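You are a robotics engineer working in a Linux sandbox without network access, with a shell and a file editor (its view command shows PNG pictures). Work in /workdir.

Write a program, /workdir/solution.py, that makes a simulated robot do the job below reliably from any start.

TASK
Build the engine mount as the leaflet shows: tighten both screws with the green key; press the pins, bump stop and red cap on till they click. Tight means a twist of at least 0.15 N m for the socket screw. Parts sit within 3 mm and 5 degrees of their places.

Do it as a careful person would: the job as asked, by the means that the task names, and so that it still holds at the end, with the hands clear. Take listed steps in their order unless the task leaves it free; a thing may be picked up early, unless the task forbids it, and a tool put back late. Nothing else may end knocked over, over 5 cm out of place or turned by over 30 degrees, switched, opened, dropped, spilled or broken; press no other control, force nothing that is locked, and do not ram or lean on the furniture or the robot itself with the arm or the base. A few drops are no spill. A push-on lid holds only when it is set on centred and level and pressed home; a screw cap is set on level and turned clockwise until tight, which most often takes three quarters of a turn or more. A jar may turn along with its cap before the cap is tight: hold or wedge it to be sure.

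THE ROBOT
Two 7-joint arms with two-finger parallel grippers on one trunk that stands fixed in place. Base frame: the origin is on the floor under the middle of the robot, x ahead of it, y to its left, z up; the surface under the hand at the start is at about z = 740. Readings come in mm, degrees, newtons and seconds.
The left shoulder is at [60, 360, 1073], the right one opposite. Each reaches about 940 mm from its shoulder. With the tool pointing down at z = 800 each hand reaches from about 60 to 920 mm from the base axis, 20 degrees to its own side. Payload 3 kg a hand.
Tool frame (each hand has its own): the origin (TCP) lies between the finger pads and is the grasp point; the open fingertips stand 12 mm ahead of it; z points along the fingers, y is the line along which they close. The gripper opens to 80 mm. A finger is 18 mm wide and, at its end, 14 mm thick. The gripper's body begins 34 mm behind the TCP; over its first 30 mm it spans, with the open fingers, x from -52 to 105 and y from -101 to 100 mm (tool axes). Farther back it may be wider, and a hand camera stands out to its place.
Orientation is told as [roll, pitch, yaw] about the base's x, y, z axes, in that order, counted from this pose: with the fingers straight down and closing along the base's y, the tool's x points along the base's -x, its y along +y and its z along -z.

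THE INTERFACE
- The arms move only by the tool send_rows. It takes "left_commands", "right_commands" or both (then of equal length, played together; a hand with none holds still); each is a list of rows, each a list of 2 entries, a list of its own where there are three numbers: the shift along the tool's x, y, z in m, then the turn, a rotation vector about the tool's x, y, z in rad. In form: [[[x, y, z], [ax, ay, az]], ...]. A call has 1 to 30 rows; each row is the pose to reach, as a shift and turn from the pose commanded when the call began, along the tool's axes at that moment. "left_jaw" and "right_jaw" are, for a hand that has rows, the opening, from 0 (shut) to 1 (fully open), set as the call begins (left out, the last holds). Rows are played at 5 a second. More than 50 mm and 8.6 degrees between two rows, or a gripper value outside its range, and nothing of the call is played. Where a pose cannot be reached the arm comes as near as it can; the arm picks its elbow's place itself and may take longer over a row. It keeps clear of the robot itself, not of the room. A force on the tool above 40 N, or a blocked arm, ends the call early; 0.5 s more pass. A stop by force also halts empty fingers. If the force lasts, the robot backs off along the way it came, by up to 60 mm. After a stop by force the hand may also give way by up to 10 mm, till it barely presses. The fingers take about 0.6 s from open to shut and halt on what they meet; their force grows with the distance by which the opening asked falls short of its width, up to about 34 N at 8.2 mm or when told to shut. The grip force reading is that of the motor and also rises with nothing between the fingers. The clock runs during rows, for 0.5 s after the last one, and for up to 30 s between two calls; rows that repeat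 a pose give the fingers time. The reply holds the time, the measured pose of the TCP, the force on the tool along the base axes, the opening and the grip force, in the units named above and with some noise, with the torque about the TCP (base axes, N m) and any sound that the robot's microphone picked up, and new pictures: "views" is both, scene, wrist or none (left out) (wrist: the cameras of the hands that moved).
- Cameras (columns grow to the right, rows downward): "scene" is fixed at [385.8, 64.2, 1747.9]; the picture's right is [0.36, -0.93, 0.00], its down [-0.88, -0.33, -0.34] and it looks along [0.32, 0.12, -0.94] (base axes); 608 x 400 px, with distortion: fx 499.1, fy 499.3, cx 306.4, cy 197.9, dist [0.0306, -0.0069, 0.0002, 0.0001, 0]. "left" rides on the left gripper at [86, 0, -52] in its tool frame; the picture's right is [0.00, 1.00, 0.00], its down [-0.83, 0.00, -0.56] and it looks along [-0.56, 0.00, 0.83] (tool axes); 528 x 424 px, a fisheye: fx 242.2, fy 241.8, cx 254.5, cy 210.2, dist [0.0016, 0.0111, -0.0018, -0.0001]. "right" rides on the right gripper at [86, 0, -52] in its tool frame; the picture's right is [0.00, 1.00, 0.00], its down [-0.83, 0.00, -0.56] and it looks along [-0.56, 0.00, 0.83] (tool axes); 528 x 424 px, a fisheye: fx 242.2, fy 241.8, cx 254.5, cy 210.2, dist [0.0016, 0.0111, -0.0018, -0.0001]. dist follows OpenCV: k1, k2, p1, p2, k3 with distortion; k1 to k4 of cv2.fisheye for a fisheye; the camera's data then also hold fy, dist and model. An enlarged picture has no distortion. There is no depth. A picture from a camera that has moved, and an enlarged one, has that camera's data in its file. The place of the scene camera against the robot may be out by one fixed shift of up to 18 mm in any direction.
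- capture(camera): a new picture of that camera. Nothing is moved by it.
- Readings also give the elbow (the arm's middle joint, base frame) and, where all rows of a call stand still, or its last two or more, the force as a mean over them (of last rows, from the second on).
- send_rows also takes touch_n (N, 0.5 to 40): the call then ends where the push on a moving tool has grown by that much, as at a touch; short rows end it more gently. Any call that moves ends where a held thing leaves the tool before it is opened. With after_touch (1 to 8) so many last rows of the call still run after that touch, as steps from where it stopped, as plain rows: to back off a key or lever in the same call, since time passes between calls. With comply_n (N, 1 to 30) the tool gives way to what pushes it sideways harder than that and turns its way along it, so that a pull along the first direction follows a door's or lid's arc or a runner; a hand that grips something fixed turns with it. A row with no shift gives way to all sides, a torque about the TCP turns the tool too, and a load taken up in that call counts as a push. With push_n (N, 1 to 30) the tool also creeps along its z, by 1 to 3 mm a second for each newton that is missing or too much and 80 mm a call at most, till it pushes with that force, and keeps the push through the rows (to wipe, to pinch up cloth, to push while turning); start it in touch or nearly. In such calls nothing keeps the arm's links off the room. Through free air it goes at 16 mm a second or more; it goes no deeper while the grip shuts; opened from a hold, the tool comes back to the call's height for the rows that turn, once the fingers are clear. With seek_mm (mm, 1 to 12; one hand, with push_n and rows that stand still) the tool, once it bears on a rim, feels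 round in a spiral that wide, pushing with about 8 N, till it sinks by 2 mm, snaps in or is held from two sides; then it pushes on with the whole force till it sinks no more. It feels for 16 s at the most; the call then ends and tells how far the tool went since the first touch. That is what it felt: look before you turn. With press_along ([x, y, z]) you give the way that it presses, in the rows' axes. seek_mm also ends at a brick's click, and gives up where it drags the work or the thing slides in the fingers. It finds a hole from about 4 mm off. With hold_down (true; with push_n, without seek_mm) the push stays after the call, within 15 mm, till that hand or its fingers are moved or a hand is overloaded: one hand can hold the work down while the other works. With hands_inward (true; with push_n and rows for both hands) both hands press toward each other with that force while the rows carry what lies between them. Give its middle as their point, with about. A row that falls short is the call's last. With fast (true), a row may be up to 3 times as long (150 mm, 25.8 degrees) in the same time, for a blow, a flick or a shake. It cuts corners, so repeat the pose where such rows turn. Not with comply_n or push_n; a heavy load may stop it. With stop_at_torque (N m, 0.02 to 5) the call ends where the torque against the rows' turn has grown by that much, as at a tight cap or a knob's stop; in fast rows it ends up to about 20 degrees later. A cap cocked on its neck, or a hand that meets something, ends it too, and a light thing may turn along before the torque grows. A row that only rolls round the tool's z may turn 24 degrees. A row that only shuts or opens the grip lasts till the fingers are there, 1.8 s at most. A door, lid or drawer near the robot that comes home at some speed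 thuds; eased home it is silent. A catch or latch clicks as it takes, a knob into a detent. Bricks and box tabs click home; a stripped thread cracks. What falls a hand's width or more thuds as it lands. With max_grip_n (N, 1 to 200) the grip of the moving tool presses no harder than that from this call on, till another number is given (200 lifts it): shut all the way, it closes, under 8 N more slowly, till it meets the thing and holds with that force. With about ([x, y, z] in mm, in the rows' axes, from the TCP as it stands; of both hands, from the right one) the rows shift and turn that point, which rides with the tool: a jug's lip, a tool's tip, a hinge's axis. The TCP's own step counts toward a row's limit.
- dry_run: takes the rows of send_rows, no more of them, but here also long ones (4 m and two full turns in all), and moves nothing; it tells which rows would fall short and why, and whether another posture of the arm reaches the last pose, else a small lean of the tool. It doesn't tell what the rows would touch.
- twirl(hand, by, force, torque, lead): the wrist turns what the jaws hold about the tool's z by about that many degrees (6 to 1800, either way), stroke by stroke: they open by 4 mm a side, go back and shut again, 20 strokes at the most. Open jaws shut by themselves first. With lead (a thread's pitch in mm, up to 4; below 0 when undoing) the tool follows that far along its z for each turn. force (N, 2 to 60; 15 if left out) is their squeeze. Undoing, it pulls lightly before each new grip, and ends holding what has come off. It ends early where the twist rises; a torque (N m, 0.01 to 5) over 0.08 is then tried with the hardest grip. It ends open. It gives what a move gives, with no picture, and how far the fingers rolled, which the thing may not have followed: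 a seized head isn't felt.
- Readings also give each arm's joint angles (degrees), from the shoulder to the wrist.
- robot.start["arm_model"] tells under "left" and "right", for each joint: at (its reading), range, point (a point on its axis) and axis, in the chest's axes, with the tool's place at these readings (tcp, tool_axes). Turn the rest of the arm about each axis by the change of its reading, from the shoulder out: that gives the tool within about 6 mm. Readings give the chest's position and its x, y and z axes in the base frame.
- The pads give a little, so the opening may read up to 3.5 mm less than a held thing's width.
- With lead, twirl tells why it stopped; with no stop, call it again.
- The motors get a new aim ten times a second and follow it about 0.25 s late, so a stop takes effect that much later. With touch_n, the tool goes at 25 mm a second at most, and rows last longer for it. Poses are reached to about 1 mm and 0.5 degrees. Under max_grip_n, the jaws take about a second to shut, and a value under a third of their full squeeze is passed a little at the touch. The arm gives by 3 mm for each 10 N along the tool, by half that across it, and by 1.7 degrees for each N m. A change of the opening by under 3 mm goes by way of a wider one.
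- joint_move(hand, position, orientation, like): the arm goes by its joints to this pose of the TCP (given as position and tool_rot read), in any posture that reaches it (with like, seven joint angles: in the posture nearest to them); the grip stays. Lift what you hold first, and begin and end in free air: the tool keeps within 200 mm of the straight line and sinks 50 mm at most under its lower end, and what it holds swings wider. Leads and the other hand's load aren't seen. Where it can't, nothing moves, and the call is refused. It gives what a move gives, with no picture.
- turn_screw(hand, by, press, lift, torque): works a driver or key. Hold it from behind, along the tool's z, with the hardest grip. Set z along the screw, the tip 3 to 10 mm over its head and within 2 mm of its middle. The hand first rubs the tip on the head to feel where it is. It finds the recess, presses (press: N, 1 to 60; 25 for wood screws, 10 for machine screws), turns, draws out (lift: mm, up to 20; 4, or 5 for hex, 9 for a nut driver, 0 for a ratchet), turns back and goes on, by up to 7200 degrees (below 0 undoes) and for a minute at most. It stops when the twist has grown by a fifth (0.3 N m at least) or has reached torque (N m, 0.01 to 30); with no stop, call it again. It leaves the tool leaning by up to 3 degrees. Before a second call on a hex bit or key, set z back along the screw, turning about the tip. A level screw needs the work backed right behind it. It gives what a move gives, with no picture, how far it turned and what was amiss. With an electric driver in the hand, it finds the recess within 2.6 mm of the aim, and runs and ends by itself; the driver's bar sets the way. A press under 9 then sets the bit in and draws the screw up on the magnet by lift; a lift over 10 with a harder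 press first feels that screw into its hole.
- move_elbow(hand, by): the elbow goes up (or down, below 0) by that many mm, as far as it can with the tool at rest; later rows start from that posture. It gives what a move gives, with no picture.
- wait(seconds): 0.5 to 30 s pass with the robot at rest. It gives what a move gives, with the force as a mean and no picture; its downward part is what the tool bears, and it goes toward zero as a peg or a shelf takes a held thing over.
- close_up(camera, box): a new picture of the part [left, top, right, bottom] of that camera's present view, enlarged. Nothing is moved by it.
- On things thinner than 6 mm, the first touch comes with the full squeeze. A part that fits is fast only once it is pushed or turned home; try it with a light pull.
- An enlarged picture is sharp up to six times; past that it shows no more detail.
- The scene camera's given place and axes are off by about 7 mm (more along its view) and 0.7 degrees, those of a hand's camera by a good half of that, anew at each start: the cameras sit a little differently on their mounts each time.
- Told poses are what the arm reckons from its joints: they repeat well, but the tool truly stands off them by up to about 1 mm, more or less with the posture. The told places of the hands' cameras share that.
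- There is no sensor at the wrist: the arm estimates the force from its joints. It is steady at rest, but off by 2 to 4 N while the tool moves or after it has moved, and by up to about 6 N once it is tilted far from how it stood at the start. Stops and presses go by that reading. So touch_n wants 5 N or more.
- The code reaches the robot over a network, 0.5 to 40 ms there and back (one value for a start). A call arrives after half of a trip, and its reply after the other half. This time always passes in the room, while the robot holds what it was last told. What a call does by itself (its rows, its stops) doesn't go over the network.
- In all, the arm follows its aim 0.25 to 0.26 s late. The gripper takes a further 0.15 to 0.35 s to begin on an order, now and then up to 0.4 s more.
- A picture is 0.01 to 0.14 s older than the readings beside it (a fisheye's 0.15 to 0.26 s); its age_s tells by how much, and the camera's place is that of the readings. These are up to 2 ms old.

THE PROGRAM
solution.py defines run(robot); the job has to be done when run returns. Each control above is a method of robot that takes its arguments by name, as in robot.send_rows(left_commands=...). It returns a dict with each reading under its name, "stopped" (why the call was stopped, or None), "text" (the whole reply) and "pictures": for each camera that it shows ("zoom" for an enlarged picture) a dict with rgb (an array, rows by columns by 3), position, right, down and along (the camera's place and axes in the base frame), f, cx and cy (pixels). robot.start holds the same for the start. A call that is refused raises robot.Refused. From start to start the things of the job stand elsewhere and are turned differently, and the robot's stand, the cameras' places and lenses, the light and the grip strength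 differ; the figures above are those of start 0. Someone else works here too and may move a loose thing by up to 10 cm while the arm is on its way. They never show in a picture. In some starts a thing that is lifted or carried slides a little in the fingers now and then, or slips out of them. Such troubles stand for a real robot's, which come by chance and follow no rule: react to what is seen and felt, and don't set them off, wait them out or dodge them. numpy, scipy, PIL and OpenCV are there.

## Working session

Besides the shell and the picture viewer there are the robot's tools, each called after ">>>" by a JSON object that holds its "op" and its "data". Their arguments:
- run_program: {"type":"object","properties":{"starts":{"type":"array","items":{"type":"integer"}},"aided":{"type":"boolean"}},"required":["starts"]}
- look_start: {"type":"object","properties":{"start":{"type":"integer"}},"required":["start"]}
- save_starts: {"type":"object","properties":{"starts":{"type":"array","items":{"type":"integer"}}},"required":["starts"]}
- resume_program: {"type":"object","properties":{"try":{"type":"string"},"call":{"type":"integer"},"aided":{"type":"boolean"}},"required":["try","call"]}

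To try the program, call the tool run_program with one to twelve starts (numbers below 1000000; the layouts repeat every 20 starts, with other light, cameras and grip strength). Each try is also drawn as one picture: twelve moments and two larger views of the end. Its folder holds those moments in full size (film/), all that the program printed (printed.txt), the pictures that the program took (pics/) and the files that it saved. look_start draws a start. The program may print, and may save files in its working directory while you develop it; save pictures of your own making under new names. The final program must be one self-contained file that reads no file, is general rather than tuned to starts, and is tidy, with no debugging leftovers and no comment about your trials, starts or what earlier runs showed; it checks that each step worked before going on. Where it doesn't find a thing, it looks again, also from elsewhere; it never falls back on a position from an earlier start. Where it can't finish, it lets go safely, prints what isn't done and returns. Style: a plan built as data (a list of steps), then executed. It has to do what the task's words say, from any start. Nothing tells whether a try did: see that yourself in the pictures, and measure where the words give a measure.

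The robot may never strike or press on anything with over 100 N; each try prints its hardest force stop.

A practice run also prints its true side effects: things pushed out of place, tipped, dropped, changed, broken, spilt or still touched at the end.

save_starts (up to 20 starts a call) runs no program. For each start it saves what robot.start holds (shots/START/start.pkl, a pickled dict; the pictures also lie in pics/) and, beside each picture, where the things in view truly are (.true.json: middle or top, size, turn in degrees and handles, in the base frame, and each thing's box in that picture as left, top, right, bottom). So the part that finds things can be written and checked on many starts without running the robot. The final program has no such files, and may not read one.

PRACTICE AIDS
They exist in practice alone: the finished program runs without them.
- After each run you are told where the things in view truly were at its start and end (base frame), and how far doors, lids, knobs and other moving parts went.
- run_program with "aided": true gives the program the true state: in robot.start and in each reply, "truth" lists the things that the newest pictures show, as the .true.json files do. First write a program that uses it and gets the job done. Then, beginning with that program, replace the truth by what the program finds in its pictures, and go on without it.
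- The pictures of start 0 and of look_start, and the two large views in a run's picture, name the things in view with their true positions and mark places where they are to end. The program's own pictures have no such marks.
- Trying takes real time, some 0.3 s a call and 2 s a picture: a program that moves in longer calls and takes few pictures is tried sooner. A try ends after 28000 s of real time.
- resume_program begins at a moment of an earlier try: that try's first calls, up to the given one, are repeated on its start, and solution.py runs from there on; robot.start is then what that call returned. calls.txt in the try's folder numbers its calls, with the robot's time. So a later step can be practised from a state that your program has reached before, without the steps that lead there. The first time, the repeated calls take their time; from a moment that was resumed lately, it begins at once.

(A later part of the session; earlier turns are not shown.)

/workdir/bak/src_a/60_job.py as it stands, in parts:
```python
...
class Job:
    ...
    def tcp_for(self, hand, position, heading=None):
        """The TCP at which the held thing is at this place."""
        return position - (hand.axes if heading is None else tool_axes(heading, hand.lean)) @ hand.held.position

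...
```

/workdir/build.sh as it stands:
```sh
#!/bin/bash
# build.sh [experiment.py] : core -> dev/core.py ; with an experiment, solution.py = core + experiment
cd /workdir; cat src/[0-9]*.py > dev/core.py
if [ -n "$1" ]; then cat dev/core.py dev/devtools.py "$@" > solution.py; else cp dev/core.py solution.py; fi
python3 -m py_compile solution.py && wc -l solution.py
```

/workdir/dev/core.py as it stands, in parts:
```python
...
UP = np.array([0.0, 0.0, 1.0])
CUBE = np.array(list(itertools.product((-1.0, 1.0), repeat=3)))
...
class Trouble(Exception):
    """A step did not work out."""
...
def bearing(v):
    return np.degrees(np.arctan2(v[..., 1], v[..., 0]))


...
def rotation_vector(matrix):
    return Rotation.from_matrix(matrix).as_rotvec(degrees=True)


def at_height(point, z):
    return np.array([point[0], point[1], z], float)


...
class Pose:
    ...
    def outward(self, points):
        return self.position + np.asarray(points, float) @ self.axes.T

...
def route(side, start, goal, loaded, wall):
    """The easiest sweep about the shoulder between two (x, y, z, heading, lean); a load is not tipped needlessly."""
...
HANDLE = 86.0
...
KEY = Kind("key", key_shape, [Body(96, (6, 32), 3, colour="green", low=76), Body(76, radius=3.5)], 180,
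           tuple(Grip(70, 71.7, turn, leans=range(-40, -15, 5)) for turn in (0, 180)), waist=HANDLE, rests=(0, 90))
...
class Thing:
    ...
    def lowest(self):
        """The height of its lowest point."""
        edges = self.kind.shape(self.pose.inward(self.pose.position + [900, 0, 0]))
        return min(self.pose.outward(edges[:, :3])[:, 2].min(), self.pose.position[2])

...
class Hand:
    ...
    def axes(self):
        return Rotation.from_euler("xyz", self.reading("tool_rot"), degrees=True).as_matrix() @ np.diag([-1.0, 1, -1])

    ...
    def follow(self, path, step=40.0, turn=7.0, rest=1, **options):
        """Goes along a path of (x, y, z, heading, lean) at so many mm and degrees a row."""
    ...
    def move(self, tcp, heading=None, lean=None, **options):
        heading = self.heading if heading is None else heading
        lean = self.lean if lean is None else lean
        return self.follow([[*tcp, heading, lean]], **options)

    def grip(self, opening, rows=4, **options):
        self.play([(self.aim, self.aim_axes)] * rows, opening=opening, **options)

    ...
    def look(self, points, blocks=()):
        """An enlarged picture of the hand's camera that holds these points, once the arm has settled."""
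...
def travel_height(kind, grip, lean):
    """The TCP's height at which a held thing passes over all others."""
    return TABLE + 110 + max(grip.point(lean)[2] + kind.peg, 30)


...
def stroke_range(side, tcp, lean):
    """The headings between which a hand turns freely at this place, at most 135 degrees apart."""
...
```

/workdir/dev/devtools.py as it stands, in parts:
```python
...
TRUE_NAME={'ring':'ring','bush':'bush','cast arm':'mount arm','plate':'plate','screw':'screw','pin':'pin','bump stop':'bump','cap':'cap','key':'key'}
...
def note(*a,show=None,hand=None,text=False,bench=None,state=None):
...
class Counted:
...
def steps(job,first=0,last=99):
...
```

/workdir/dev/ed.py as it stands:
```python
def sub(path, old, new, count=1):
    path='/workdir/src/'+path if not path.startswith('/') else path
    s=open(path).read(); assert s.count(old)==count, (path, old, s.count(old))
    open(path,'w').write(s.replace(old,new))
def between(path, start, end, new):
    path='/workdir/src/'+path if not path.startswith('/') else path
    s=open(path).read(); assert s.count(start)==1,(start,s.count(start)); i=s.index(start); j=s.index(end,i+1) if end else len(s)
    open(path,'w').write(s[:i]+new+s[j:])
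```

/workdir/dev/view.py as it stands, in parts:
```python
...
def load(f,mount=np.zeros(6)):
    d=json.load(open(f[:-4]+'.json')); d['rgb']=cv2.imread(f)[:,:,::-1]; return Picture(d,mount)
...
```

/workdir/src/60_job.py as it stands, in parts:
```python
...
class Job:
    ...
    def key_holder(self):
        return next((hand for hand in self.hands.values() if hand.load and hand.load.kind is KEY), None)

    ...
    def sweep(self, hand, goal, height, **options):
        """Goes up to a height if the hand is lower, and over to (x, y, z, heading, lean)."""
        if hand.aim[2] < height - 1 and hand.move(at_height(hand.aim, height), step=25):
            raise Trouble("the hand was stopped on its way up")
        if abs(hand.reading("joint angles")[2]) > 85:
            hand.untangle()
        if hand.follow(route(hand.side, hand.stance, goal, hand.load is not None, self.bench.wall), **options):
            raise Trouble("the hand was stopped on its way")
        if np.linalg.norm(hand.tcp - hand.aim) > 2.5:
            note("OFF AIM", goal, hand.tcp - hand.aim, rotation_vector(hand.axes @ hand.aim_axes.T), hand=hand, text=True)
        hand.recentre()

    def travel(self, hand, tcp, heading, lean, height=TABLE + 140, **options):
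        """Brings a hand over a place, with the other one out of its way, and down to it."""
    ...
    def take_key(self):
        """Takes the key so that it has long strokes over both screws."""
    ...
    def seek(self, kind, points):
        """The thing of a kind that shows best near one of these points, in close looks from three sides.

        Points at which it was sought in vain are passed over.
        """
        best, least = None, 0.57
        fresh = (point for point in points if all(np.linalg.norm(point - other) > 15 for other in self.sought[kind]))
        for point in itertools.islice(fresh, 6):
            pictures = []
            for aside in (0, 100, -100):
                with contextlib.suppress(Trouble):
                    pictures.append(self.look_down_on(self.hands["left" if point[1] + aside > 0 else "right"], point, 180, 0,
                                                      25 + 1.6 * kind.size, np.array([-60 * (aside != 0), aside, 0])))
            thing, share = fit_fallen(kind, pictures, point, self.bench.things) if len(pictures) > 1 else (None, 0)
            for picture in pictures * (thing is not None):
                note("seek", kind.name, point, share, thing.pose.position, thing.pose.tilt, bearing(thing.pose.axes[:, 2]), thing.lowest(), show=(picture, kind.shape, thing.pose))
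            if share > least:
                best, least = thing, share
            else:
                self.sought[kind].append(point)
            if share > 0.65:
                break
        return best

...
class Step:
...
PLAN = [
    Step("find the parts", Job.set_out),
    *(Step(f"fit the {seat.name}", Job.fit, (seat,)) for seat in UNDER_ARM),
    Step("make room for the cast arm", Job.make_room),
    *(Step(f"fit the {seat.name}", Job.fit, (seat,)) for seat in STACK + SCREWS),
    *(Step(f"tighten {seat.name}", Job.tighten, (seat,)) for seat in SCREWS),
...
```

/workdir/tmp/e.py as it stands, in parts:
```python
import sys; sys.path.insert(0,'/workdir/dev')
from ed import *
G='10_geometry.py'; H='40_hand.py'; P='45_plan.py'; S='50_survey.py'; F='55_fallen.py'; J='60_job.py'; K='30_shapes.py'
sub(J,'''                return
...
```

```bash
cd /workdir && cat > dev/e25.py <<'E'
CHANCE={'ring':.15,'bush':.3,'cast arm':.25,'plate':.4,'screw':.45,'key':.6,'pin':.5,'bump stop':.75,'cap':.6}
ARMED=[False]; RNG=[None]
plain_sweep=Job.sweep
def sweep(job,hand,goal,height,**o):
    if hand.load and ARMED[0]:
        ARMED[0]=False; rng=RNG[0]; kind=hand.load.kind
        if rng.random()<CHANCE[kind.name]:
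            w=hand.hold.width+7
            if rng.random()<.35:
                hand.move(at_height(hand.aim,hand.aim[2]+rng.uniform(.15,.7)*(height-hand.aim[2])),step=25,rest=0)
                hand.move(at_height(hand.aim,height),hand.heading,hand.lean-8*rng.random(),step=8,opening=w)
            else:
                hand.move(at_height(hand.aim,height),step=25)
                path=route(hand.side,hand.stance,goal,True,job.bench.wall); k=int(rng.uniform(0,.7)*len(path))+1
                hand.follow(path[:k],rest=0); hand.follow(path[k:k+9],step=15,turn=4,opening=w,rest=2)
            hand.move(at_height(hand.aim,height+40)); hand.grip(0,5)
            hand.look(hand.aim+CUBE*[400,400,0]-240*UP)
            T=[(np.round(t['centre']).astype(int).tolist(),t.get('tilt')) for t in TRUTH[0] or [] if TRUE_NAME[kind.name] in t['name'] and 'centre' in t and 'leaf' not in t['name']]
            note('== DROPPED',kind.name,T); raise Trouble('dropped')
    return plain_sweep(job,hand,goal,height,**o)
Job.sweep=sweep
def try_key(job):
    hand=job.key_holder() or job.take_key(); screw=job.fitted['screw 1']
    _,high,_=stroke_range(hand.side,screw.pose.outward((HANDLE+2)*UP),hand.lean)
    job.travel(hand,hand.tcp_for(screw.pose.outward(25*UP),high-30),high-30,hand.lean,travel_height(KEY,hand.hold,hand.lean))
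PLAN[12:14]=[Step('key 1',try_key),Step('key 2',try_key)]
def run(robot):
    job=Job(Counted(robot)); RNG[0]=np.random.default_rng(int(abs(job.hands['left'].tcp).sum()*100)+SEED)
    out=job.carry_out
    def carry_out(step):
        ARMED[0]=step.name not in ('key 2','put the key back'); return out(step)
    job.carry_out=carry_out
    import builtins; say=builtins.print
    builtins.print=lambda *a,**k: say(*a,**k) if 'dropped' not in str(a[0]) else None
    steps(job)
SEED=0
E
python3 - <<'E'
import sys; sys.path.insert(0,'/workdir/dev')
from ed import *
sub('60_job.py','''            for picture in pictures * (thing is not None):
                note("seek", kind.name, point, share, thing.pose.position, thing.pose.tilt, bearing(thing.pose.axes[:, 2]), thing.lowest(), show=(picture, kind.shape, thing.pose))
''','''            note("seek", kind.name, point, share, *((thing.pose.position, thing.pose.tilt, bearing(thing.pose.axes[:, 2]), thing.lowest()) if thing else ()), show=thing and (pictures[-1], kind.shape, thing.pose))
''')
sub('60_job.py','''        if np.linalg.norm(hand.tcp - hand.aim) > 2.5:
            note("OFF AIM", goal, hand.tcp - hand.aim, rotation_vector(hand.axes @ hand.aim_axes.T), hand=hand, text=True)
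''','')
E
./build.sh dev/e25.py; cp -r src bak/src_h
```

```text
2378 solution.py
```

>>> {"op": "run_program", "data": {"starts": [70,71,72,73,74,75,76,77,78,79,82,85], "aided": true}}

```text
start 70: the program crashed; ended at 257 s after 136 calls; force stops 0; side effects: none; picture: runs/038_start70/film.png
truly, at the start (base frame, mm): rubber ring middle [739.0, -123.0, 745.0], turned 178.0 degrees; rubber ring middle [785.0, 243.0, 745.0], turned -42.0 degrees; rubber ring middle [607.0, 196.0, 745.0], turned 37.0 degrees; rubber ring middle [688.0, 201.0, 745.0], turned -73.0 degrees; mount bush middle [849.0, 164.0, 756.0], turned -145.0 degrees; mount bush middle [710.0, 86.0, 756.0], turned 28.0 degrees; cast mount arm middle [609.0, -63.0, 756.0], turned 25.0 degrees; ribbed top plate middle [632.0, -442.0, 748.0], turned -16.0 degrees; socket screw middle [714.0, -291.0, 754.0], turned -90.0 degrees; socket screw middle [714.0, -335.0, 754.0], turned -90.0 degrees; locating pin middle [714.0, -379.0, 761.0], turned -90.0 degrees; locating pin middle [762.0, -335.0, 761.0], turned -90.0 degrees; orange bump stop middle [762.0, -291.0, 761.0], turned -90.0 degrees; red thread cap middle [810.0, 77.0, 750.0], turned -179.0 degrees; green t-handle key middle [858.0, -330.0, 792.0], turned -90.0 degrees
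truly, at the end (base frame, mm): rubber ring middle [739.0, -123.0, 745.0], turned 178.0 degrees; rubber ring middle [785.0, 243.0, 745.0], turned -42.0 degrees; rubber ring middle [607.0, 196.0, 745.0], turned 37.0 degrees; rubber ring middle [688.0, 201.0, 745.0], turned -73.0 degrees; mount bush middle [849.0, 164.0, 756.0], turned -145.0 degrees; mount bush middle [710.0, 86.0, 756.0], turned 28.0 degrees; cast mount arm middle [609.0, -63.0, 756.0], turned 25.0 degrees; ribbed top plate middle [632.0, -442.0, 748.0], turned -16.0 degrees; socket screw middle [714.0, -291.0, 754.0], turned -90.0 degrees; socket screw middle [714.0, -335.0, 754.0], turned -90.0 degrees; locating pin middle [714.0, -379.0, 761.0], turned -90.0 degrees; locating pin middle [762.0, -335.0, 761.0], turned -90.0 degrees; orange bump stop middle [762.0, -291.0, 761.0], turned -90.0 degrees; red thread cap middle [810.0, 77.0, 750.0], turned -179.0 degrees; green t-handle key middle [858.0, -330.0, 792.0], turned -90.0 degrees; red plug middle [770.0, 443.0, 763.0], turned 90.0 degrees
find the parts: the fixture, the tray or the key is not in sight
Traceback (most recent call last):
  File "solution.py", line 2377, in run
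    steps(job)
    ~~~~~^^^^^
  File "solution.py", line 2334, in steps
    if i: save(job,f'state{i}.pkl')
          ~~~~^^^^^^^^^^^^^^^^^^^^^
  File "solution.py", line 2317, in save
    pickle.dump((plain(job,{}),NCALL[0]),open(name,'wb'))
    ~~~~~~~~~~~^^^^^^^^^^^^^^^^^^^^^^^^^^^^^^^^^^^^^^^^^^
AttributeError: Can't get local object 'run.<locals>.carry_out'

start 71: the program crashed; ended at 137 s after 72 calls; force stops 0; side effects: none; picture: runs/038_start71/film.png
truly, at the start (base frame, mm): rubber ring middle [852.0, 265.0, 745.0], turned 157.0 degrees; rubber ring middle [671.0, 250.0, 745.0], turned -41.0 degrees; rubber ring middle [757.0, 204.0, 745.0], turned 179.0 degrees; rubber ring middle [601.0, 332.0, 745.0], turned -8.0 degrees; mount bush middle [594.0, 125.0, 756.0], turned 88.0 degrees; mount bush middle [606.0, 252.0, 756.0], turned -55.0 degrees; cast mount arm middle [658.0, 14.0, 756.0], turned 68.0 degrees; ribbed top plate middle [643.0, -210.0, 748.0], turned -78.0 degrees; socket screw middle [714.0, -191.0, 754.0], turned -90.0 degrees; socket screw middle [714.0, -235.0, 754.0], turned -90.0 degrees; locating pin middle [714.0, -279.0, 761.0], turned -90.0 degrees; locating pin middle [762.0, -235.0, 761.0], turned -90.0 degrees; orange bump stop middle [762.0, -191.0, 761.0], turned -90.0 degrees; red thread cap middle [855.0, 166.0, 750.0], turned 26.0 degrees; green t-handle key middle [858.0, -230.0, 792.0], turned -90.0 degrees; mount foot middle [818.0, -10.0, 782.0], turned -90.0 degrees
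truly, at the end (base frame, mm): rubber ring middle [852.0, 265.0, 745.0], turned 157.0 degrees; rubber ring middle [671.0, 250.0, 745.0], turned -41.0 degrees; rubber ring middle [757.0, 204.0, 745.0], turned 179.0 degrees; rubber ring middle [601.0, 332.0, 745.0], turned -8.0 degrees; mount bush middle [594.0, 125.0, 756.0], turned 88.0 degrees; mount bush middle [606.0, 252.0, 756.0], turned -55.0 degrees; cast mount arm middle [658.0, 14.0, 756.0], turned 68.0 degrees; ribbed top plate middle [643.0, -210.0, 748.0], turned -78.0 degrees; socket screw middle [714.0, -191.0, 754.0], turned -90.0 degrees; socket screw middle [714.0, -235.0, 754.0], turned -90.0 degrees; locating pin middle [714.0, -279.0, 761.0], turned -90.0 degrees; locating pin middle [762.0, -235.0, 761.0], turned -90.0 degrees; orange bump stop middle [762.0, -191.0, 761.0], turned -90.0 degrees; red thread cap middle [855.0, 166.0, 750.0], turned 26.0 degrees; green t-handle key middle [858.0, -230.0, 792.0], turned -90.0 degrees; green plug middle [770.0, 433.0, 763.0], turned 90.0 degrees
Traceback (most recent call last):
  File "solution.py", line 2377, in run
    steps(job)
    ~~~~~^^^^^
  File "solution.py", line 2334, in steps
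    if i: save(job,f'state{i}.pkl')
          ~~~~^^^^^^^^^^^^^^^^^^^^^
  File "solution.py", line 2317, in save
    pickle.dump((plain(job,{}),NCALL[0]),open(name,'wb'))
    ~~~~~~~~~~~^^^^^^^^^^^^^^^^^^^^^^^^^^^^^^^^^^^^^^^^^^
AttributeError: Can't get local object 'run.<locals>.carry_out'

start 72: the program crashed; ended at 141 s after 72 calls; force stops 0; side effects: none; picture: runs/038_start72/film.png
truly, at the start (base frame, mm): rubber ring middle [579.0, 140.0, 745.0], turned -18.0 degrees; rubber ring middle [659.0, 84.0, 745.0], turned -107.0 degrees; rubber ring middle [723.0, 242.0, 745.0], turned 177.0 degrees; rubber ring middle [758.0, 332.0, 745.0], turned -36.0 degrees; mount bush middle [799.0, 224.0, 756.0], turned 0.0 degrees; mount bush middle [723.0, 109.0, 756.0], turned -164.0 degrees; cast mount arm middle [671.0, -33.0, 756.0], turned 2.0 degrees; ribbed top plate middle [601.0, -250.0, 748.0], turned 84.0 degrees; socket screw middle [714.0, -191.0, 754.0], turned -90.0 degrees; socket screw middle [714.0, -235.0, 754.0], turned -90.0 degrees; locating pin middle [714.0, -279.0, 761.0], turned -90.0 degrees; locating pin middle [762.0, -235.0, 761.0], turned -90.0 degrees; orange bump stop middle [762.0, -191.0, 761.0], turned -90.0 degrees; red thread cap middle [914.0, 204.0, 750.0], turned -65.0 degrees; green t-handle key middle [858.0, -230.0, 792.0], turned -90.0 degrees; green plug middle [770.0, 433.0, 763.0], turned 90.0 degrees
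truly, at the end (base frame, mm): rubber ring middle [579.0, 140.0, 745.0], turned -18.0 degrees; rubber ring middle [659.0, 84.0, 745.0], turned -107.0 degrees; rubber ring middle [723.0, 242.0, 745.0], turned 177.0 degrees; rubber ring middle [758.0, 332.0, 745.0], turned -36.0 degrees; mount bush middle [799.0, 224.0, 756.0], turned 0.0 degrees; mount bush middle [723.0, 109.0, 756.0], turned -164.0 degrees; cast mount arm middle [671.0, -33.0, 756.0], turned 2.0 degrees; ribbed top plate middle [601.0, -250.0, 748.0], turned 84.0 degrees; socket screw middle [714.0, -191.0, 754.0], turned -90.0 degrees; socket screw middle [714.0, -235.0, 754.0], turned -90.0 degrees; locating pin middle [714.0, -279.0, 761.0], turned -90.0 degrees; locating pin middle [762.0, -235.0, 761.0], turned -90.0 degrees; orange bump stop middle [762.0, -191.0, 761.0], turned -90.0 degrees; red thread cap middle [914.0, 204.0, 750.0], turned -65.0 degrees; green t-handle key middle [858.0, -230.0, 792.0], turned -90.0 degrees; green plug middle [770.0, 433.0, 763.0], turned 90.0 degrees
Traceback (most recent call last):
  File "solution.py", line 2377, in run
    steps(job)
    ~~~~~^^^^^
  File "solution.py", line 2334, in steps
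    if i: save(job,f'state{i}.pkl')
          ~~~~^^^^^^^^^^^^^^^^^^^^^
  File "solution.py", line 2317, in save
    pickle.dump((plain(job,{}),NCALL[0]),open(name,'wb'))
    ~~~~~~~~~~~^^^^^^^^^^^^^^^^^^^^^^^^^^^^^^^^^^^^^^^^^^
AttributeError: Can't get local object 'run.<locals>.carry_out'

start 73: the program crashed; ended at 142 s after 72 calls; force stops 0; side effects: none; picture: runs/038_start73/film.png
truly, at the start (base frame, mm): rubber ring middle [597.0, 101.0, 745.0], turned -140.0 degrees; rubber ring middle [651.0, 264.0, 745.0], turned -10.0 degrees; rubber ring middle [892.0, 94.0, 745.0], turned -12.0 degrees; rubber ring middle [770.0, 80.0, 745.0], turned 170.0 degrees; mount bush middle [707.0, 188.0, 756.0], turned -105.0 degrees; mount bush middle [812.0, 245.0, 756.0], turned -117.0 degrees; cast mount arm middle [638.0, -87.0, 756.0], turned -139.0 degrees; ribbed top plate middle [612.0, -384.0, 748.0], turned -60.0 degrees; socket screw middle [714.0, -291.0, 754.0], turned -90.0 degrees; socket screw middle [714.0, -335.0, 754.0], turned -90.0 degrees; locating pin middle [714.0, -379.0, 761.0], turned -90.0 degrees; locating pin middle [762.0, -335.0, 761.0], turned -90.0 degrees; orange bump stop middle [762.0, -291.0, 761.0], turned -90.0 degrees; red thread cap middle [722.0, 54.0, 750.0], turned -90.0 degrees; green plug middle [770.0, 333.0, 763.0], turned 90.0 degrees; green t-handle key middle [858.0, -330.0, 792.0], turned -90.0 degrees
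truly, at the end (base frame, mm): rubber ring middle [597.0, 101.0, 745.0], turned -140.0 degrees; rubber ring middle [651.0, 264.0, 745.0], turned -10.0 degrees; rubber ring middle [892.0, 94.0, 745.0], turned -12.0 degrees; rubber ring middle [770.0, 80.0, 745.0], turned 170.0 degrees; mount bush middle [707.0, 188.0, 756.0], turned -105.0 degrees; mount bush middle [812.0, 245.0, 756.0], turned -117.0 degrees; cast mount arm middle [638.0, -87.0, 756.0], turned -139.0 degrees; ribbed top plate middle [612.0, -384.0, 748.0], turned -60.0 degrees; socket screw middle [714.0, -291.0, 754.0], turned -90.0 degrees; socket screw middle [714.0, -335.0, 754.0], turned -90.0 degrees; locating pin middle [714.0, -379.0, 761.0], turned -90.0 degrees; locating pin middle [762.0, -335.0, 761.0], turned -90.0 degrees; orange bump stop middle [762.0, -291.0, 761.0], turned -90.0 degrees; red thread cap middle [722.0, 54.0, 750.0], turned -90.0 degrees; green t-handle key middle [858.0, -330.0, 792.0], turned -90.0 degrees; red plug middle [770.0, 443.0, 763.0], turned 90.0 degrees
Traceback (most recent call last):
  File "solution.py", line 2377, in run
    steps(job)
    ~~~~~^^^^^
  File "solution.py", line 2334, in steps
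    if i: save(job,f'state{i}.pkl')
          ~~~~^^^^^^^^^^^^^^^^^^^^^
  File "solution.py", line 2317, in save
    pickle.dump((plain(job,{}),NCALL[0]),open(name,'wb'))
    ~~~~~~~~~~~^^^^^^^^^^^^^^^^^^^^^^^^^^^^^^^^^^^^^^^^^^
AttributeError: Can't get local object 'run.<locals>.carry_out'

start 74: the program crashed; ended at 141 s after 72 calls; force stops 0; side effects: none; picture: runs/038_start74/film.png
truly, at the start (base frame, mm): rubber ring middle [735.0, 195.0, 745.0], turned -62.0 degrees; rubber ring middle [913.0, 201.0, 745.0], turned 57.0 degrees; rubber ring middle [733.0, 123.0, 745.0], turned 6.0 degrees; rubber ring middle [825.0, 153.0, 745.0], turned 177.0 degrees; mount bush middle [732.0, 5.0, 756.0], turned 83.0 degrees; mount bush middle [672.0, 55.0, 756.0], turned 10.0 degrees; cast mount arm middle [706.0, -97.0, 756.0], turned 162.0 degrees; ribbed top plate middle [721.0, -453.0, 748.0], turned -145.0 degrees; socket screw middle [764.0, -241.0, 754.0], turned -90.0 degrees; socket screw middle [764.0, -285.0, 754.0], turned -90.0 degrees; locating pin middle [764.0, -329.0, 761.0], turned -90.0 degrees; locating pin middle [812.0, -285.0, 761.0], turned -90.0 degrees; orange bump stop middle [812.0, -241.0, 761.0], turned -90.0 degrees; red thread cap middle [718.0, -224.0, 750.0], turned 162.0 degrees; green t-handle key middle [908.0, -280.0, 792.0], turned -90.0 degrees
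truly, at the end (base frame, mm): rubber ring middle [735.0, 195.0, 745.0], turned -62.0 degrees; rubber ring middle [913.0, 201.0, 745.0], turned 57.0 degrees; rubber ring middle [733.0, 123.0, 745.0], turned 6.0 degrees; rubber ring middle [825.0, 153.0, 745.0], turned 177.0 degrees; mount bush middle [732.0, 5.0, 756.0], turned 83.0 degrees; mount bush middle [672.0, 55.0, 756.0], turned 10.0 degrees; cast mount arm middle [706.0, -97.0, 756.0], turned 162.0 degrees; ribbed top plate middle [721.0, -453.0, 748.0], turned -145.0 degrees; socket screw middle [764.0, -241.0, 754.0], turned -90.0 degrees; socket screw middle [764.0, -285.0, 754.0], turned -90.0 degrees; locating pin middle [764.0, -329.0, 761.0], turned -90.0 degrees; locating pin middle [812.0, -285.0, 761.0], turned -90.0 degrees; orange bump stop middle [812.0, -241.0, 761.0], turned -90.0 degrees; red thread cap middle [718.0, -224.0, 750.0], turned 162.0 degrees; green t-handle key middle [908.0, -280.0, 792.0], turned -90.0 degrees; mount foot middle [868.0, -60.0, 782.0], turned -90.0 degrees
Traceback (most recent call last):
  File "solution.py", line 2377, in run
    steps(job)
    ~~~~~^^^^^
  File "solution.py", line 2334, in steps
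    if i: save(job,f'state{i}.pkl')
          ~~~~^^^^^^^^^^^^^^^^^^^^^
  File "solution.py", line 2317, in save
    pickle.dump((plain(job,{}),NCALL[0]),open(name,'wb'))
    ~~~~~~~~~~~^^^^^^^^^^^^^^^^^^^^^^^^^^^^^^^^^^^^^^^^^^
AttributeError: Can't get local object 'run.<locals>.carry_out'

start 75: the program crashed; ended at 136 s after 72 calls; force stops 0; side effects: none; picture: runs/038_start75/film.png
truly, at the start (base frame, mm): rubber ring middle [598.0, 244.0, 745.0], turned 45.0 degrees; rubber ring middle [728.0, 184.0, 745.0], turned -94.0 degrees; rubber ring middle [706.0, 305.0, 745.0], turned 122.0 degrees; rubber ring middle [659.0, 120.0, 745.0], turned 56.0 degrees; mount bush middle [837.0, 223.0, 756.0], turned 101.0 degrees; mount bush middle [834.0, 151.0, 756.0], turned -70.0 degrees; cast mount arm middle [669.0, -20.0, 756.0], turned -127.0 degrees; ribbed top plate middle [822.0, -365.0, 748.0], turned 19.0 degrees; socket screw middle [714.0, -191.0, 754.0], turned -90.0 degrees; socket screw middle [714.0, -235.0, 754.0], turned -90.0 degrees; locating pin middle [714.0, -279.0, 761.0], turned -90.0 degrees; locating pin middle [762.0, -235.0, 761.0], turned -90.0 degrees; orange bump stop middle [762.0, -191.0, 761.0], turned -90.0 degrees; red thread cap middle [589.0, -171.0, 750.0], turned 168.0 degrees; green plug middle [770.0, 433.0, 763.0], turned 90.0 degrees; green t-handle key middle [858.0, -230.0, 792.0], turned -90.0 degrees
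truly, at the end (base frame, mm): rubber ring middle [598.0, 244.0, 745.0], turned 45.0 degrees; rubber ring middle [728.0, 184.0, 745.0], turned -94.0 degrees; rubber ring middle [706.0, 305.0, 745.0], turned 122.0 degrees; rubber ring middle [659.0, 120.0, 745.0], turned 56.0 degrees; mount bush middle [837.0, 223.0, 756.0], turned 101.0 degrees; mount bush middle [834.0, 151.0, 756.0], turned -70.0 degrees; cast mount arm middle [669.0, -20.0, 756.0], turned -127.0 degrees; ribbed top plate middle [822.0, -365.0, 748.0], turned 19.0 degrees; socket screw middle [714.0, -191.0, 754.0], turned -90.0 degrees; socket screw middle [714.0, -235.0, 754.0], turned -90.0 degrees; locating pin middle [714.0, -279.0, 761.0], turned -90.0 degrees; locating pin middle [762.0, -235.0, 761.0], turned -90.0 degrees; orange bump stop middle [762.0, -191.0, 761.0], turned -90.0 degrees; red thread cap middle [589.0, -171.0, 750.0], turned 168.0 degrees; green t-handle key middle [858.0, -230.0, 792.0], turned -90.0 degrees; green plug middle [770.0, 433.0, 763.0], turned 90.0 degrees
Traceback (most recent call last):
  File "solution.py", line 2377, in run
    steps(job)
    ~~~~~^^^^^
  File "solution.py", line 2334, in steps
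    if i: save(job,f'state{i}.pkl')
          ~~~~^^^^^^^^^^^^^^^^^^^^^
  File "solution.py", line 2317, in save
    pickle.dump((plain(job,{}),NCALL[0]),open(name,'wb'))
    ~~~~~~~~~~~^^^^^^^^^^^^^^^^^^^^^^^^^^^^^^^^^^^^^^^^^^
AttributeError: Can't get local object 'run.<locals>.carry_out'

start 76: the program crashed; ended at 139 s after 72 calls; force stops 0; side effects: none; picture: runs/038_start76/film.png
truly, at the start (base frame, mm): rubber ring middle [723.0, 207.0, 745.0], turned 143.0 degrees; rubber ring middle [915.0, 171.0, 745.0], turned -43.0 degrees; rubber ring middle [754.0, 56.0, 745.0], turned -119.0 degrees; rubber ring middle [622.0, 85.0, 745.0], turned 145.0 degrees; mount bush middle [742.0, -94.0, 756.0], turned -21.0 degrees; mount bush middle [692.0, 133.0, 756.0], turned -29.0 degrees; cast mount arm middle [630.0, -116.0, 756.0], turned -10.0 degrees; ribbed top plate middle [619.0, -371.0, 748.0], turned -153.0 degrees; socket screw middle [714.0, -291.0, 754.0], turned -90.0 degrees; socket screw middle [714.0, -335.0, 754.0], turned -90.0 degrees; locating pin middle [714.0, -379.0, 761.0], turned -90.0 degrees; locating pin middle [762.0, -335.0, 761.0], turned -90.0 degrees; orange bump stop middle [762.0, -291.0, 761.0], turned -90.0 degrees; red thread cap middle [634.0, 15.0, 750.0], turned -167.0 degrees; green plug middle [770.0, 333.0, 763.0], turned 90.0 degrees; green plug middle [770.0, 387.0, 763.0], turned 90.0 degrees
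truly, at the end (base frame, mm): rubber ring middle [723.0, 207.0, 745.0], turned 143.0 degrees; rubber ring middle [915.0, 171.0, 745.0], turned -43.0 degrees; rubber ring middle [754.0, 56.0, 745.0], turned -119.0 degrees; rubber ring middle [622.0, 85.0, 745.0], turned 145.0 degrees; mount bush middle [742.0, -94.0, 756.0], turned -21.0 degrees; mount bush middle [692.0, 133.0, 756.0], turned -29.0 degrees; cast mount arm middle [630.0, -116.0, 756.0], turned -10.0 degrees; ribbed top plate middle [619.0, -371.0, 748.0], turned -153.0 degrees; socket screw middle [714.0, -291.0, 754.0], turned -90.0 degrees; socket screw middle [714.0, -335.0, 754.0], turned -90.0 degrees; locating pin middle [714.0, -379.0, 761.0], turned -90.0 degrees; locating pin middle [762.0, -335.0, 761.0], turned -90.0 degrees; orange bump stop middle [762.0, -291.0, 761.0], turned -90.0 degrees; red thread cap middle [634.0, 15.0, 750.0], turned -167.0 degrees; green t-handle key middle [858.0, -330.0, 792.0], turned -90.0 degrees; red plug middle [770.0, 443.0, 763.0], turned 90.0 degrees
Traceback (most recent call last):
  File "solution.py", line 2377, in run
    steps(job)
    ~~~~~^^^^^
  File "solution.py", line 2334, in steps
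    if i: save(job,f'state{i}.pkl')
          ~~~~^^^^^^^^^^^^^^^^^^^^^
  File "solution.py", line 2317, in save
    pickle.dump((plain(job,{}),NCALL[0]),open(name,'wb'))
    ~~~~~~~~~~~^^^^^^^^^^^^^^^^^^^^^^^^^^^^^^^^^^^^^^^^^^
AttributeError: Can't get local object 'run.<locals>.carry_out'

start 77: the program crashed; ended at 137 s after 72 calls; force stops 0; side effects: none; picture: runs/038_start77/film.png
truly, at the start (base frame, mm): rubber ring middle [926.0, 260.0, 745.0], turned -67.0 degrees; rubber ring middle [625.0, 219.0, 745.0], turned 12.0 degrees; rubber ring middle [828.0, 158.0, 745.0], turned 86.0 degrees; rubber ring middle [807.0, 66.0, 745.0], turned -136.0 degrees; mount bush middle [611.0, 120.0, 756.0], turned 178.0 degrees; mount bush middle [729.0, 45.0, 756.0], turned 11.0 degrees; cast mount arm middle [658.0, -80.0, 756.0], turned -90.0 degrees; ribbed top plate middle [615.0, -236.0, 748.0], turned -64.0 degrees; socket screw middle [714.0, -291.0, 754.0], turned -90.0 degrees; socket screw middle [714.0, -335.0, 754.0], turned -90.0 degrees; locating pin middle [714.0, -379.0, 761.0], turned -90.0 degrees; locating pin middle [762.0, -335.0, 761.0], turned -90.0 degrees; orange bump stop middle [762.0, -291.0, 761.0], turned -90.0 degrees; red thread cap middle [840.0, -491.0, 750.0], turned 59.0 degrees; green plug middle [770.0, 333.0, 763.0], turned 90.0 degrees; green plug middle [770.0, 387.0, 763.0], turned 90.0 degrees
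truly, at the end (base frame, mm): rubber ring middle [926.0, 260.0, 745.0], turned -67.0 degrees; rubber ring middle [625.0, 219.0, 745.0], turned 12.0 degrees; rubber ring middle [828.0, 158.0, 745.0], turned 86.0 degrees; rubber ring middle [807.0, 66.0, 745.0], turned -136.0 degrees; mount bush middle [611.0, 120.0, 756.0], turned 178.0 degrees; mount bush middle [729.0, 45.0, 756.0], turned 11.0 degrees; cast mount arm middle [658.0, -80.0, 756.0], turned -90.0 degrees; ribbed top plate middle [615.0, -236.0, 748.0], turned -64.0 degrees; socket screw middle [714.0, -291.0, 754.0], turned -90.0 degrees; socket screw middle [714.0, -335.0, 754.0], turned -90.0 degrees; locating pin middle [714.0, -379.0, 761.0], turned -90.0 degrees; locating pin middle [762.0, -335.0, 761.0], turned -90.0 degrees; orange bump stop middle [762.0, -291.0, 761.0], turned -90.0 degrees; red thread cap middle [840.0, -491.0, 750.0], turned 59.0 degrees; green t-handle key middle [858.0, -330.0, 792.0], turned -90.0 degrees; red plug middle [770.0, 443.0, 763.0], turned 90.0 degrees
Traceback (most recent call last):
  File "solution.py", line 2377, in run
    steps(job)
    ~~~~~^^^^^
  File "solution.py", line 2334, in steps
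    if i: save(job,f'state{i}.pkl')
          ~~~~^^^^^^^^^^^^^^^^^^^^^
  File "solution.py", line 2317, in save
    pickle.dump((plain(job,{}),NCALL[0]),open(name,'wb'))
    ~~~~~~~~~~~^^^^^^^^^^^^^^^^^^^^^^^^^^^^^^^^^^^^^^^^^^
AttributeError: Can't get local object 'run.<locals>.carry_out'

start 78: the program crashed; ended at 138 s after 72 calls; force stops 0; side effects: none; picture: runs/038_start78/film.png
truly, at the start (base frame, mm): rubber ring middle [680.0, 338.0, 745.0], turned 61.0 degrees; rubber ring middle [782.0, 169.0, 745.0], turned -154.0 degrees; rubber ring middle [784.0, 260.0, 745.0], turned 111.0 degrees; rubber ring middle [629.0, 232.0, 745.0], turned -32.0 degrees; mount bush middle [814.0, 389.0, 756.0], turned 118.0 degrees; mount bush middle [880.0, 324.0, 756.0], turned 110.0 degrees; cast mount arm middle [659.0, 56.0, 756.0], turned -87.0 degrees; ribbed top plate middle [832.0, -394.0, 748.0], turned -168.0 degrees; socket screw middle [714.0, -191.0, 754.0], turned -90.0 degrees; socket screw middle [714.0, -235.0, 754.0], turned -90.0 degrees; locating pin middle [714.0, -279.0, 761.0], turned -90.0 degrees; locating pin middle [762.0, -235.0, 761.0], turned -90.0 degrees; orange bump stop middle [762.0, -191.0, 761.0], turned -90.0 degrees; red thread cap middle [706.0, -58.0, 750.0], turned 11.0 degrees; green t-handle key middle [858.0, -230.0, 792.0], turned -90.0 degrees; mount foot middle [818.0, -10.0, 782.0], turned -90.0 degrees
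truly, at the end (base frame, mm): rubber ring middle [680.0, 338.0, 745.0], turned 61.0 degrees; rubber ring middle [782.0, 169.0, 745.0], turned -154.0 degrees; rubber ring middle [784.0, 260.0, 745.0], turned 111.0 degrees; rubber ring middle [629.0, 232.0, 745.0], turned -32.0 degrees; mount bush middle [814.0, 389.0, 756.0], turned 118.0 degrees; mount bush middle [880.0, 324.0, 756.0], turned 110.0 degrees; cast mount arm middle [659.0, 56.0, 756.0], turned -87.0 degrees; ribbed top plate middle [832.0, -394.0, 748.0], turned -168.0 degrees; socket screw middle [714.0, -191.0, 754.0], turned -90.0 degrees; socket screw middle [714.0, -235.0, 754.0], turned -90.0 degrees; locating pin middle [714.0, -279.0, 761.0], turned -90.0 degrees; locating pin middle [762.0, -235.0, 761.0], turned -90.0 degrees; orange bump stop middle [762.0, -191.0, 761.0], turned -90.0 degrees; red thread cap middle [706.0, -58.0, 750.0], turned 11.0 degrees; green t-handle key middle [858.0, -230.0, 792.0], turned -90.0 degrees; green plug middle [770.0, 433.0, 763.0], turned 90.0 degrees
Traceback (most recent call last):
  File "solution.py", line 2377, in run
    steps(job)
    ~~~~~^^^^^
  File "solution.py", line 2334, in steps
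    if i: save(job,f'state{i}.pkl')
          ~~~~^^^^^^^^^^^^^^^^^^^^^
  File "solution.py", line 2317, in save
    pickle.dump((plain(job,{}),NCALL[0]),open(name,'wb'))
    ~~~~~~~~~~~^^^^^^^^^^^^^^^^^^^^^^^^^^^^^^^^^^^^^^^^^^
AttributeError: Can't get local object 'run.<locals>.carry_out'

start 79: the program crashed; ended at 139 s after 72 calls; force stops 0; side effects: none; picture: runs/038_start79/film.png
truly, at the start (base frame, mm): rubber ring middle [833.0, 260.0, 745.0], turned -168.0 degrees; rubber ring middle [610.0, 201.0, 745.0], turned 8.0 degrees; rubber ring middle [695.0, 354.0, 745.0], turned -144.0 degrees; rubber ring middle [740.0, 285.0, 745.0], turned -87.0 degrees; mount bush middle [876.0, 432.0, 756.0], turned 177.0 degrees; mount bush middle [704.0, 214.0, 756.0], turned 51.0 degrees; cast mount arm middle [673.0, 70.0, 756.0], turned -3.0 degrees; ribbed top plate middle [590.0, -225.0, 748.0], turned 95.0 degrees; socket screw middle [714.0, -141.0, 754.0], turned -90.0 degrees; socket screw middle [714.0, -185.0, 754.0], turned -90.0 degrees; locating pin middle [714.0, -229.0, 761.0], turned -90.0 degrees; locating pin middle [762.0, -185.0, 761.0], turned -90.0 degrees; orange bump stop middle [762.0, -141.0, 761.0], turned -90.0 degrees; red thread cap middle [671.0, -65.0, 750.0], turned -27.0 degrees; green t-handle key middle [858.0, -180.0, 792.0], turned -90.0 degrees; mount foot middle [818.0, 40.0, 782.0], turned -90.0 degrees
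truly, at the end (base frame, mm): rubber ring middle [833.0, 260.0, 745.0], turned -168.0 degrees; rubber ring middle [610.0, 201.0, 745.0], turned 8.0 degrees; rubber ring middle [695.0, 354.0, 745.0], turned -144.0 degrees; rubber ring middle [740.0, 285.0, 745.0], turned -87.0 degrees; mount bush middle [876.0, 432.0, 756.0], turned 177.0 degrees; mount bush middle [704.0, 214.0, 756.0], turned 51.0 degrees; cast mount arm middle [673.0, 70.0, 756.0], turned -3.0 degrees; ribbed top plate middle [590.0, -225.0, 748.0], turned 95.0 degrees; socket screw middle [714.0, -141.0, 754.0], turned -90.0 degrees; socket screw middle [714.0, -185.0, 754.0], turned -90.0 degrees; locating pin middle [714.0, -229.0, 761.0], turned -90.0 degrees; locating pin middle [762.0, -185.0, 761.0], turned -90.0 degrees; orange bump stop middle [762.0, -141.0, 761.0], turned -90.0 degrees; red thread cap middle [671.0, -65.0, 750.0], turned -27.0 degrees; green t-handle key middle [858.0, -180.0, 792.0], turned -90.0 degrees; green plug middle [770.0, 483.0, 763.0], turned 90.0 degrees
Traceback (most recent call last):
  File "solution.py", line 2377, in run
    steps(job)
    ~~~~~^^^^^
  File "solution.py", line 2334, in steps
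    if i: save(job,f'state{i}.pkl')
          ~~~~^^^^^^^^^^^^^^^^^^^^^
  File "solution.py", line 2317, in save
    pickle.dump((plain(job,{}),NCALL[0]),open(name,'wb'))
    ~~~~~~~~~~~^^^^^^^^^^^^^^^^^^^^^^^^^^^^^^^^^^^^^^^^^^
AttributeError: Can't get local object 'run.<locals>.carry_out'

start 82: the program crashed; ended at 138 s after 72 calls; force stops 0; side effects: none; picture: runs/038_start82/film.png
truly, at the start (base frame, mm): rubber ring middle [733.0, -119.0, 745.0], turned -80.0 degrees; rubber ring middle [729.0, 18.0, 745.0], turned 64.0 degrees; rubber ring middle [635.0, 195.0, 745.0], turned 79.0 degrees; rubber ring middle [662.0, 120.0, 745.0], turned -23.0 degrees; mount bush middle [767.0, 94.0, 756.0], turned -23.0 degrees; mount bush middle [821.0, 84.0, 756.0], turned -60.0 degrees; cast mount arm middle [624.0, -91.0, 756.0], turned 177.0 degrees; ribbed top plate middle [684.0, -268.0, 748.0], turned -176.0 degrees; socket screw middle [714.0, -341.0, 754.0], turned -90.0 degrees; socket screw middle [714.0, -385.0, 754.0], turned -90.0 degrees; locating pin middle [714.0, -429.0, 761.0], turned -90.0 degrees; locating pin middle [762.0, -385.0, 761.0], turned -90.0 degrees; orange bump stop middle [762.0, -341.0, 761.0], turned -90.0 degrees; red thread cap middle [809.0, -550.0, 750.0], turned -139.0 degrees; green plug middle [770.0, 283.0, 763.0], turned 90.0 degrees; green plug middle [770.0, 337.0, 763.0], turned 90.0 degrees
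truly, at the end (base frame, mm): rubber ring middle [733.0, -119.0, 745.0], turned -80.0 degrees; rubber ring middle [729.0, 18.0, 745.0], turned 64.0 degrees; rubber ring middle [635.0, 195.0, 745.0], turned 79.0 degrees; rubber ring middle [662.0, 120.0, 745.0], turned -23.0 degrees; mount bush middle [767.0, 94.0, 756.0], turned -23.0 degrees; mount bush middle [821.0, 84.0, 756.0], turned -60.0 degrees; cast mount arm middle [624.0, -91.0, 756.0], turned 177.0 degrees; ribbed top plate middle [684.0, -268.0, 748.0], turned -176.0 degrees; socket screw middle [714.0, -341.0, 754.0], turned -90.0 degrees; socket screw middle [714.0, -385.0, 754.0], turned -90.0 degrees; locating pin middle [714.0, -429.0, 761.0], turned -90.0 degrees; locating pin middle [762.0, -385.0, 761.0], turned -90.0 degrees; orange bump stop middle [762.0, -341.0, 761.0], turned -90.0 degrees; red thread cap middle [809.0, -550.0, 750.0], turned -139.0 degrees; green t-handle key middle [858.0, -380.0, 792.0], turned -90.0 degrees; red plug middle [770.0, 447.0, 763.0], turned 90.0 degrees
Traceback (most recent call last):
  File "solution.py", line 2377, in run
    steps(job)
    ~~~~~^^^^^
  File "solution.py", line 2334, in steps
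    if i: save(job,f'state{i}.pkl')
          ~~~~^^^^^^^^^^^^^^^^^^^^^
  File "solution.py", line 2317, in save
    pickle.dump((plain(job,{}),NCALL[0]),open(name,'wb'))
    ~~~~~~~~~~~^^^^^^^^^^^^^^^^^^^^^^^^^^^^^^^^^^^^^^^^^^
AttributeError: Can't get local object 'run.<locals>.carry_out'

start 85: the program crashed; ended at 137 s after 72 calls; force stops 0; side effects: none; picture: runs/038_start85/film.png
truly, at the start (base frame, mm): rubber ring middle [720.0, 195.0, 745.0], turned 171.0 degrees; rubber ring middle [645.0, 180.0, 745.0], turned 96.0 degrees; rubber ring middle [731.0, 82.0, 745.0], turned 154.0 degrees; rubber ring middle [810.0, 145.0, 745.0], turned 119.0 degrees; mount bush middle [809.0, 72.0, 756.0], turned 157.0 degrees; mount bush middle [665.0, 123.0, 756.0], turned 174.0 degrees; cast mount arm middle [666.0, -85.0, 756.0], turned 57.0 degrees; ribbed top plate middle [616.0, -266.0, 748.0], turned 129.0 degrees; socket screw middle [714.0, -291.0, 754.0], turned -90.0 degrees; socket screw middle [714.0, -335.0, 754.0], turned -90.0 degrees; locating pin middle [714.0, -379.0, 761.0], turned -90.0 degrees; locating pin middle [762.0, -335.0, 761.0], turned -90.0 degrees; orange bump stop middle [762.0, -291.0, 761.0], turned -90.0 degrees; red thread cap middle [900.0, -328.0, 750.0], turned -91.0 degrees; green t-handle key middle [858.0, -330.0, 792.0], turned -90.0 degrees; green plug middle [770.0, 333.0, 763.0], turned 90.0 degrees
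truly, at the end (base frame, mm): rubber ring middle [720.0, 195.0, 745.0], turned 171.0 degrees; rubber ring middle [645.0, 180.0, 745.0], turned 96.0 degrees; rubber ring middle [731.0, 82.0, 745.0], turned 154.0 degrees; rubber ring middle [810.0, 145.0, 745.0], turned 119.0 degrees; mount bush middle [809.0, 72.0, 756.0], turned 157.0 degrees; mount bush middle [665.0, 123.0, 756.0], turned 174.0 degrees; cast mount arm middle [666.0, -85.0, 756.0], turned 57.0 degrees; ribbed top plate middle [616.0, -266.0, 748.0], turned 129.0 degrees; socket screw middle [714.0, -291.0, 754.0], turned -90.0 degrees; socket screw middle [714.0, -335.0, 754.0], turned -90.0 degrees; locating pin middle [714.0, -379.0, 761.0], turned -90.0 degrees; locating pin middle [762.0, -335.0, 761.0], turned -90.0 degrees; orange bump stop middle [762.0, -291.0, 761.0], turned -90.0 degrees; red thread cap middle [900.0, -328.0, 750.0], turned -91.0 degrees; green t-handle key middle [858.0, -330.0, 792.0], turned -90.0 degrees; red plug middle [770.0, 443.0, 763.0], turned 90.0 degrees
Traceback (most recent call last):
  File "solution.py", line 2377, in run
    steps(job)
    ~~~~~^^^^^
  File "solution.py", line 2334, in steps
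    if i: save(job,f'state{i}.pkl')
          ~~~~^^^^^^^^^^^^^^^^^^^^^
  File "solution.py", line 2317, in save
    pickle.dump((plain(job,{}),NCALL[0]),open(name,'wb'))
    ~~~~~~~~~~~^^^^^^^^^^^^^^^^^^^^^^^^^^^^^^^^^^^^^^^^^^
AttributeError: Can't get local object 'run.<locals>.carry_out'
```

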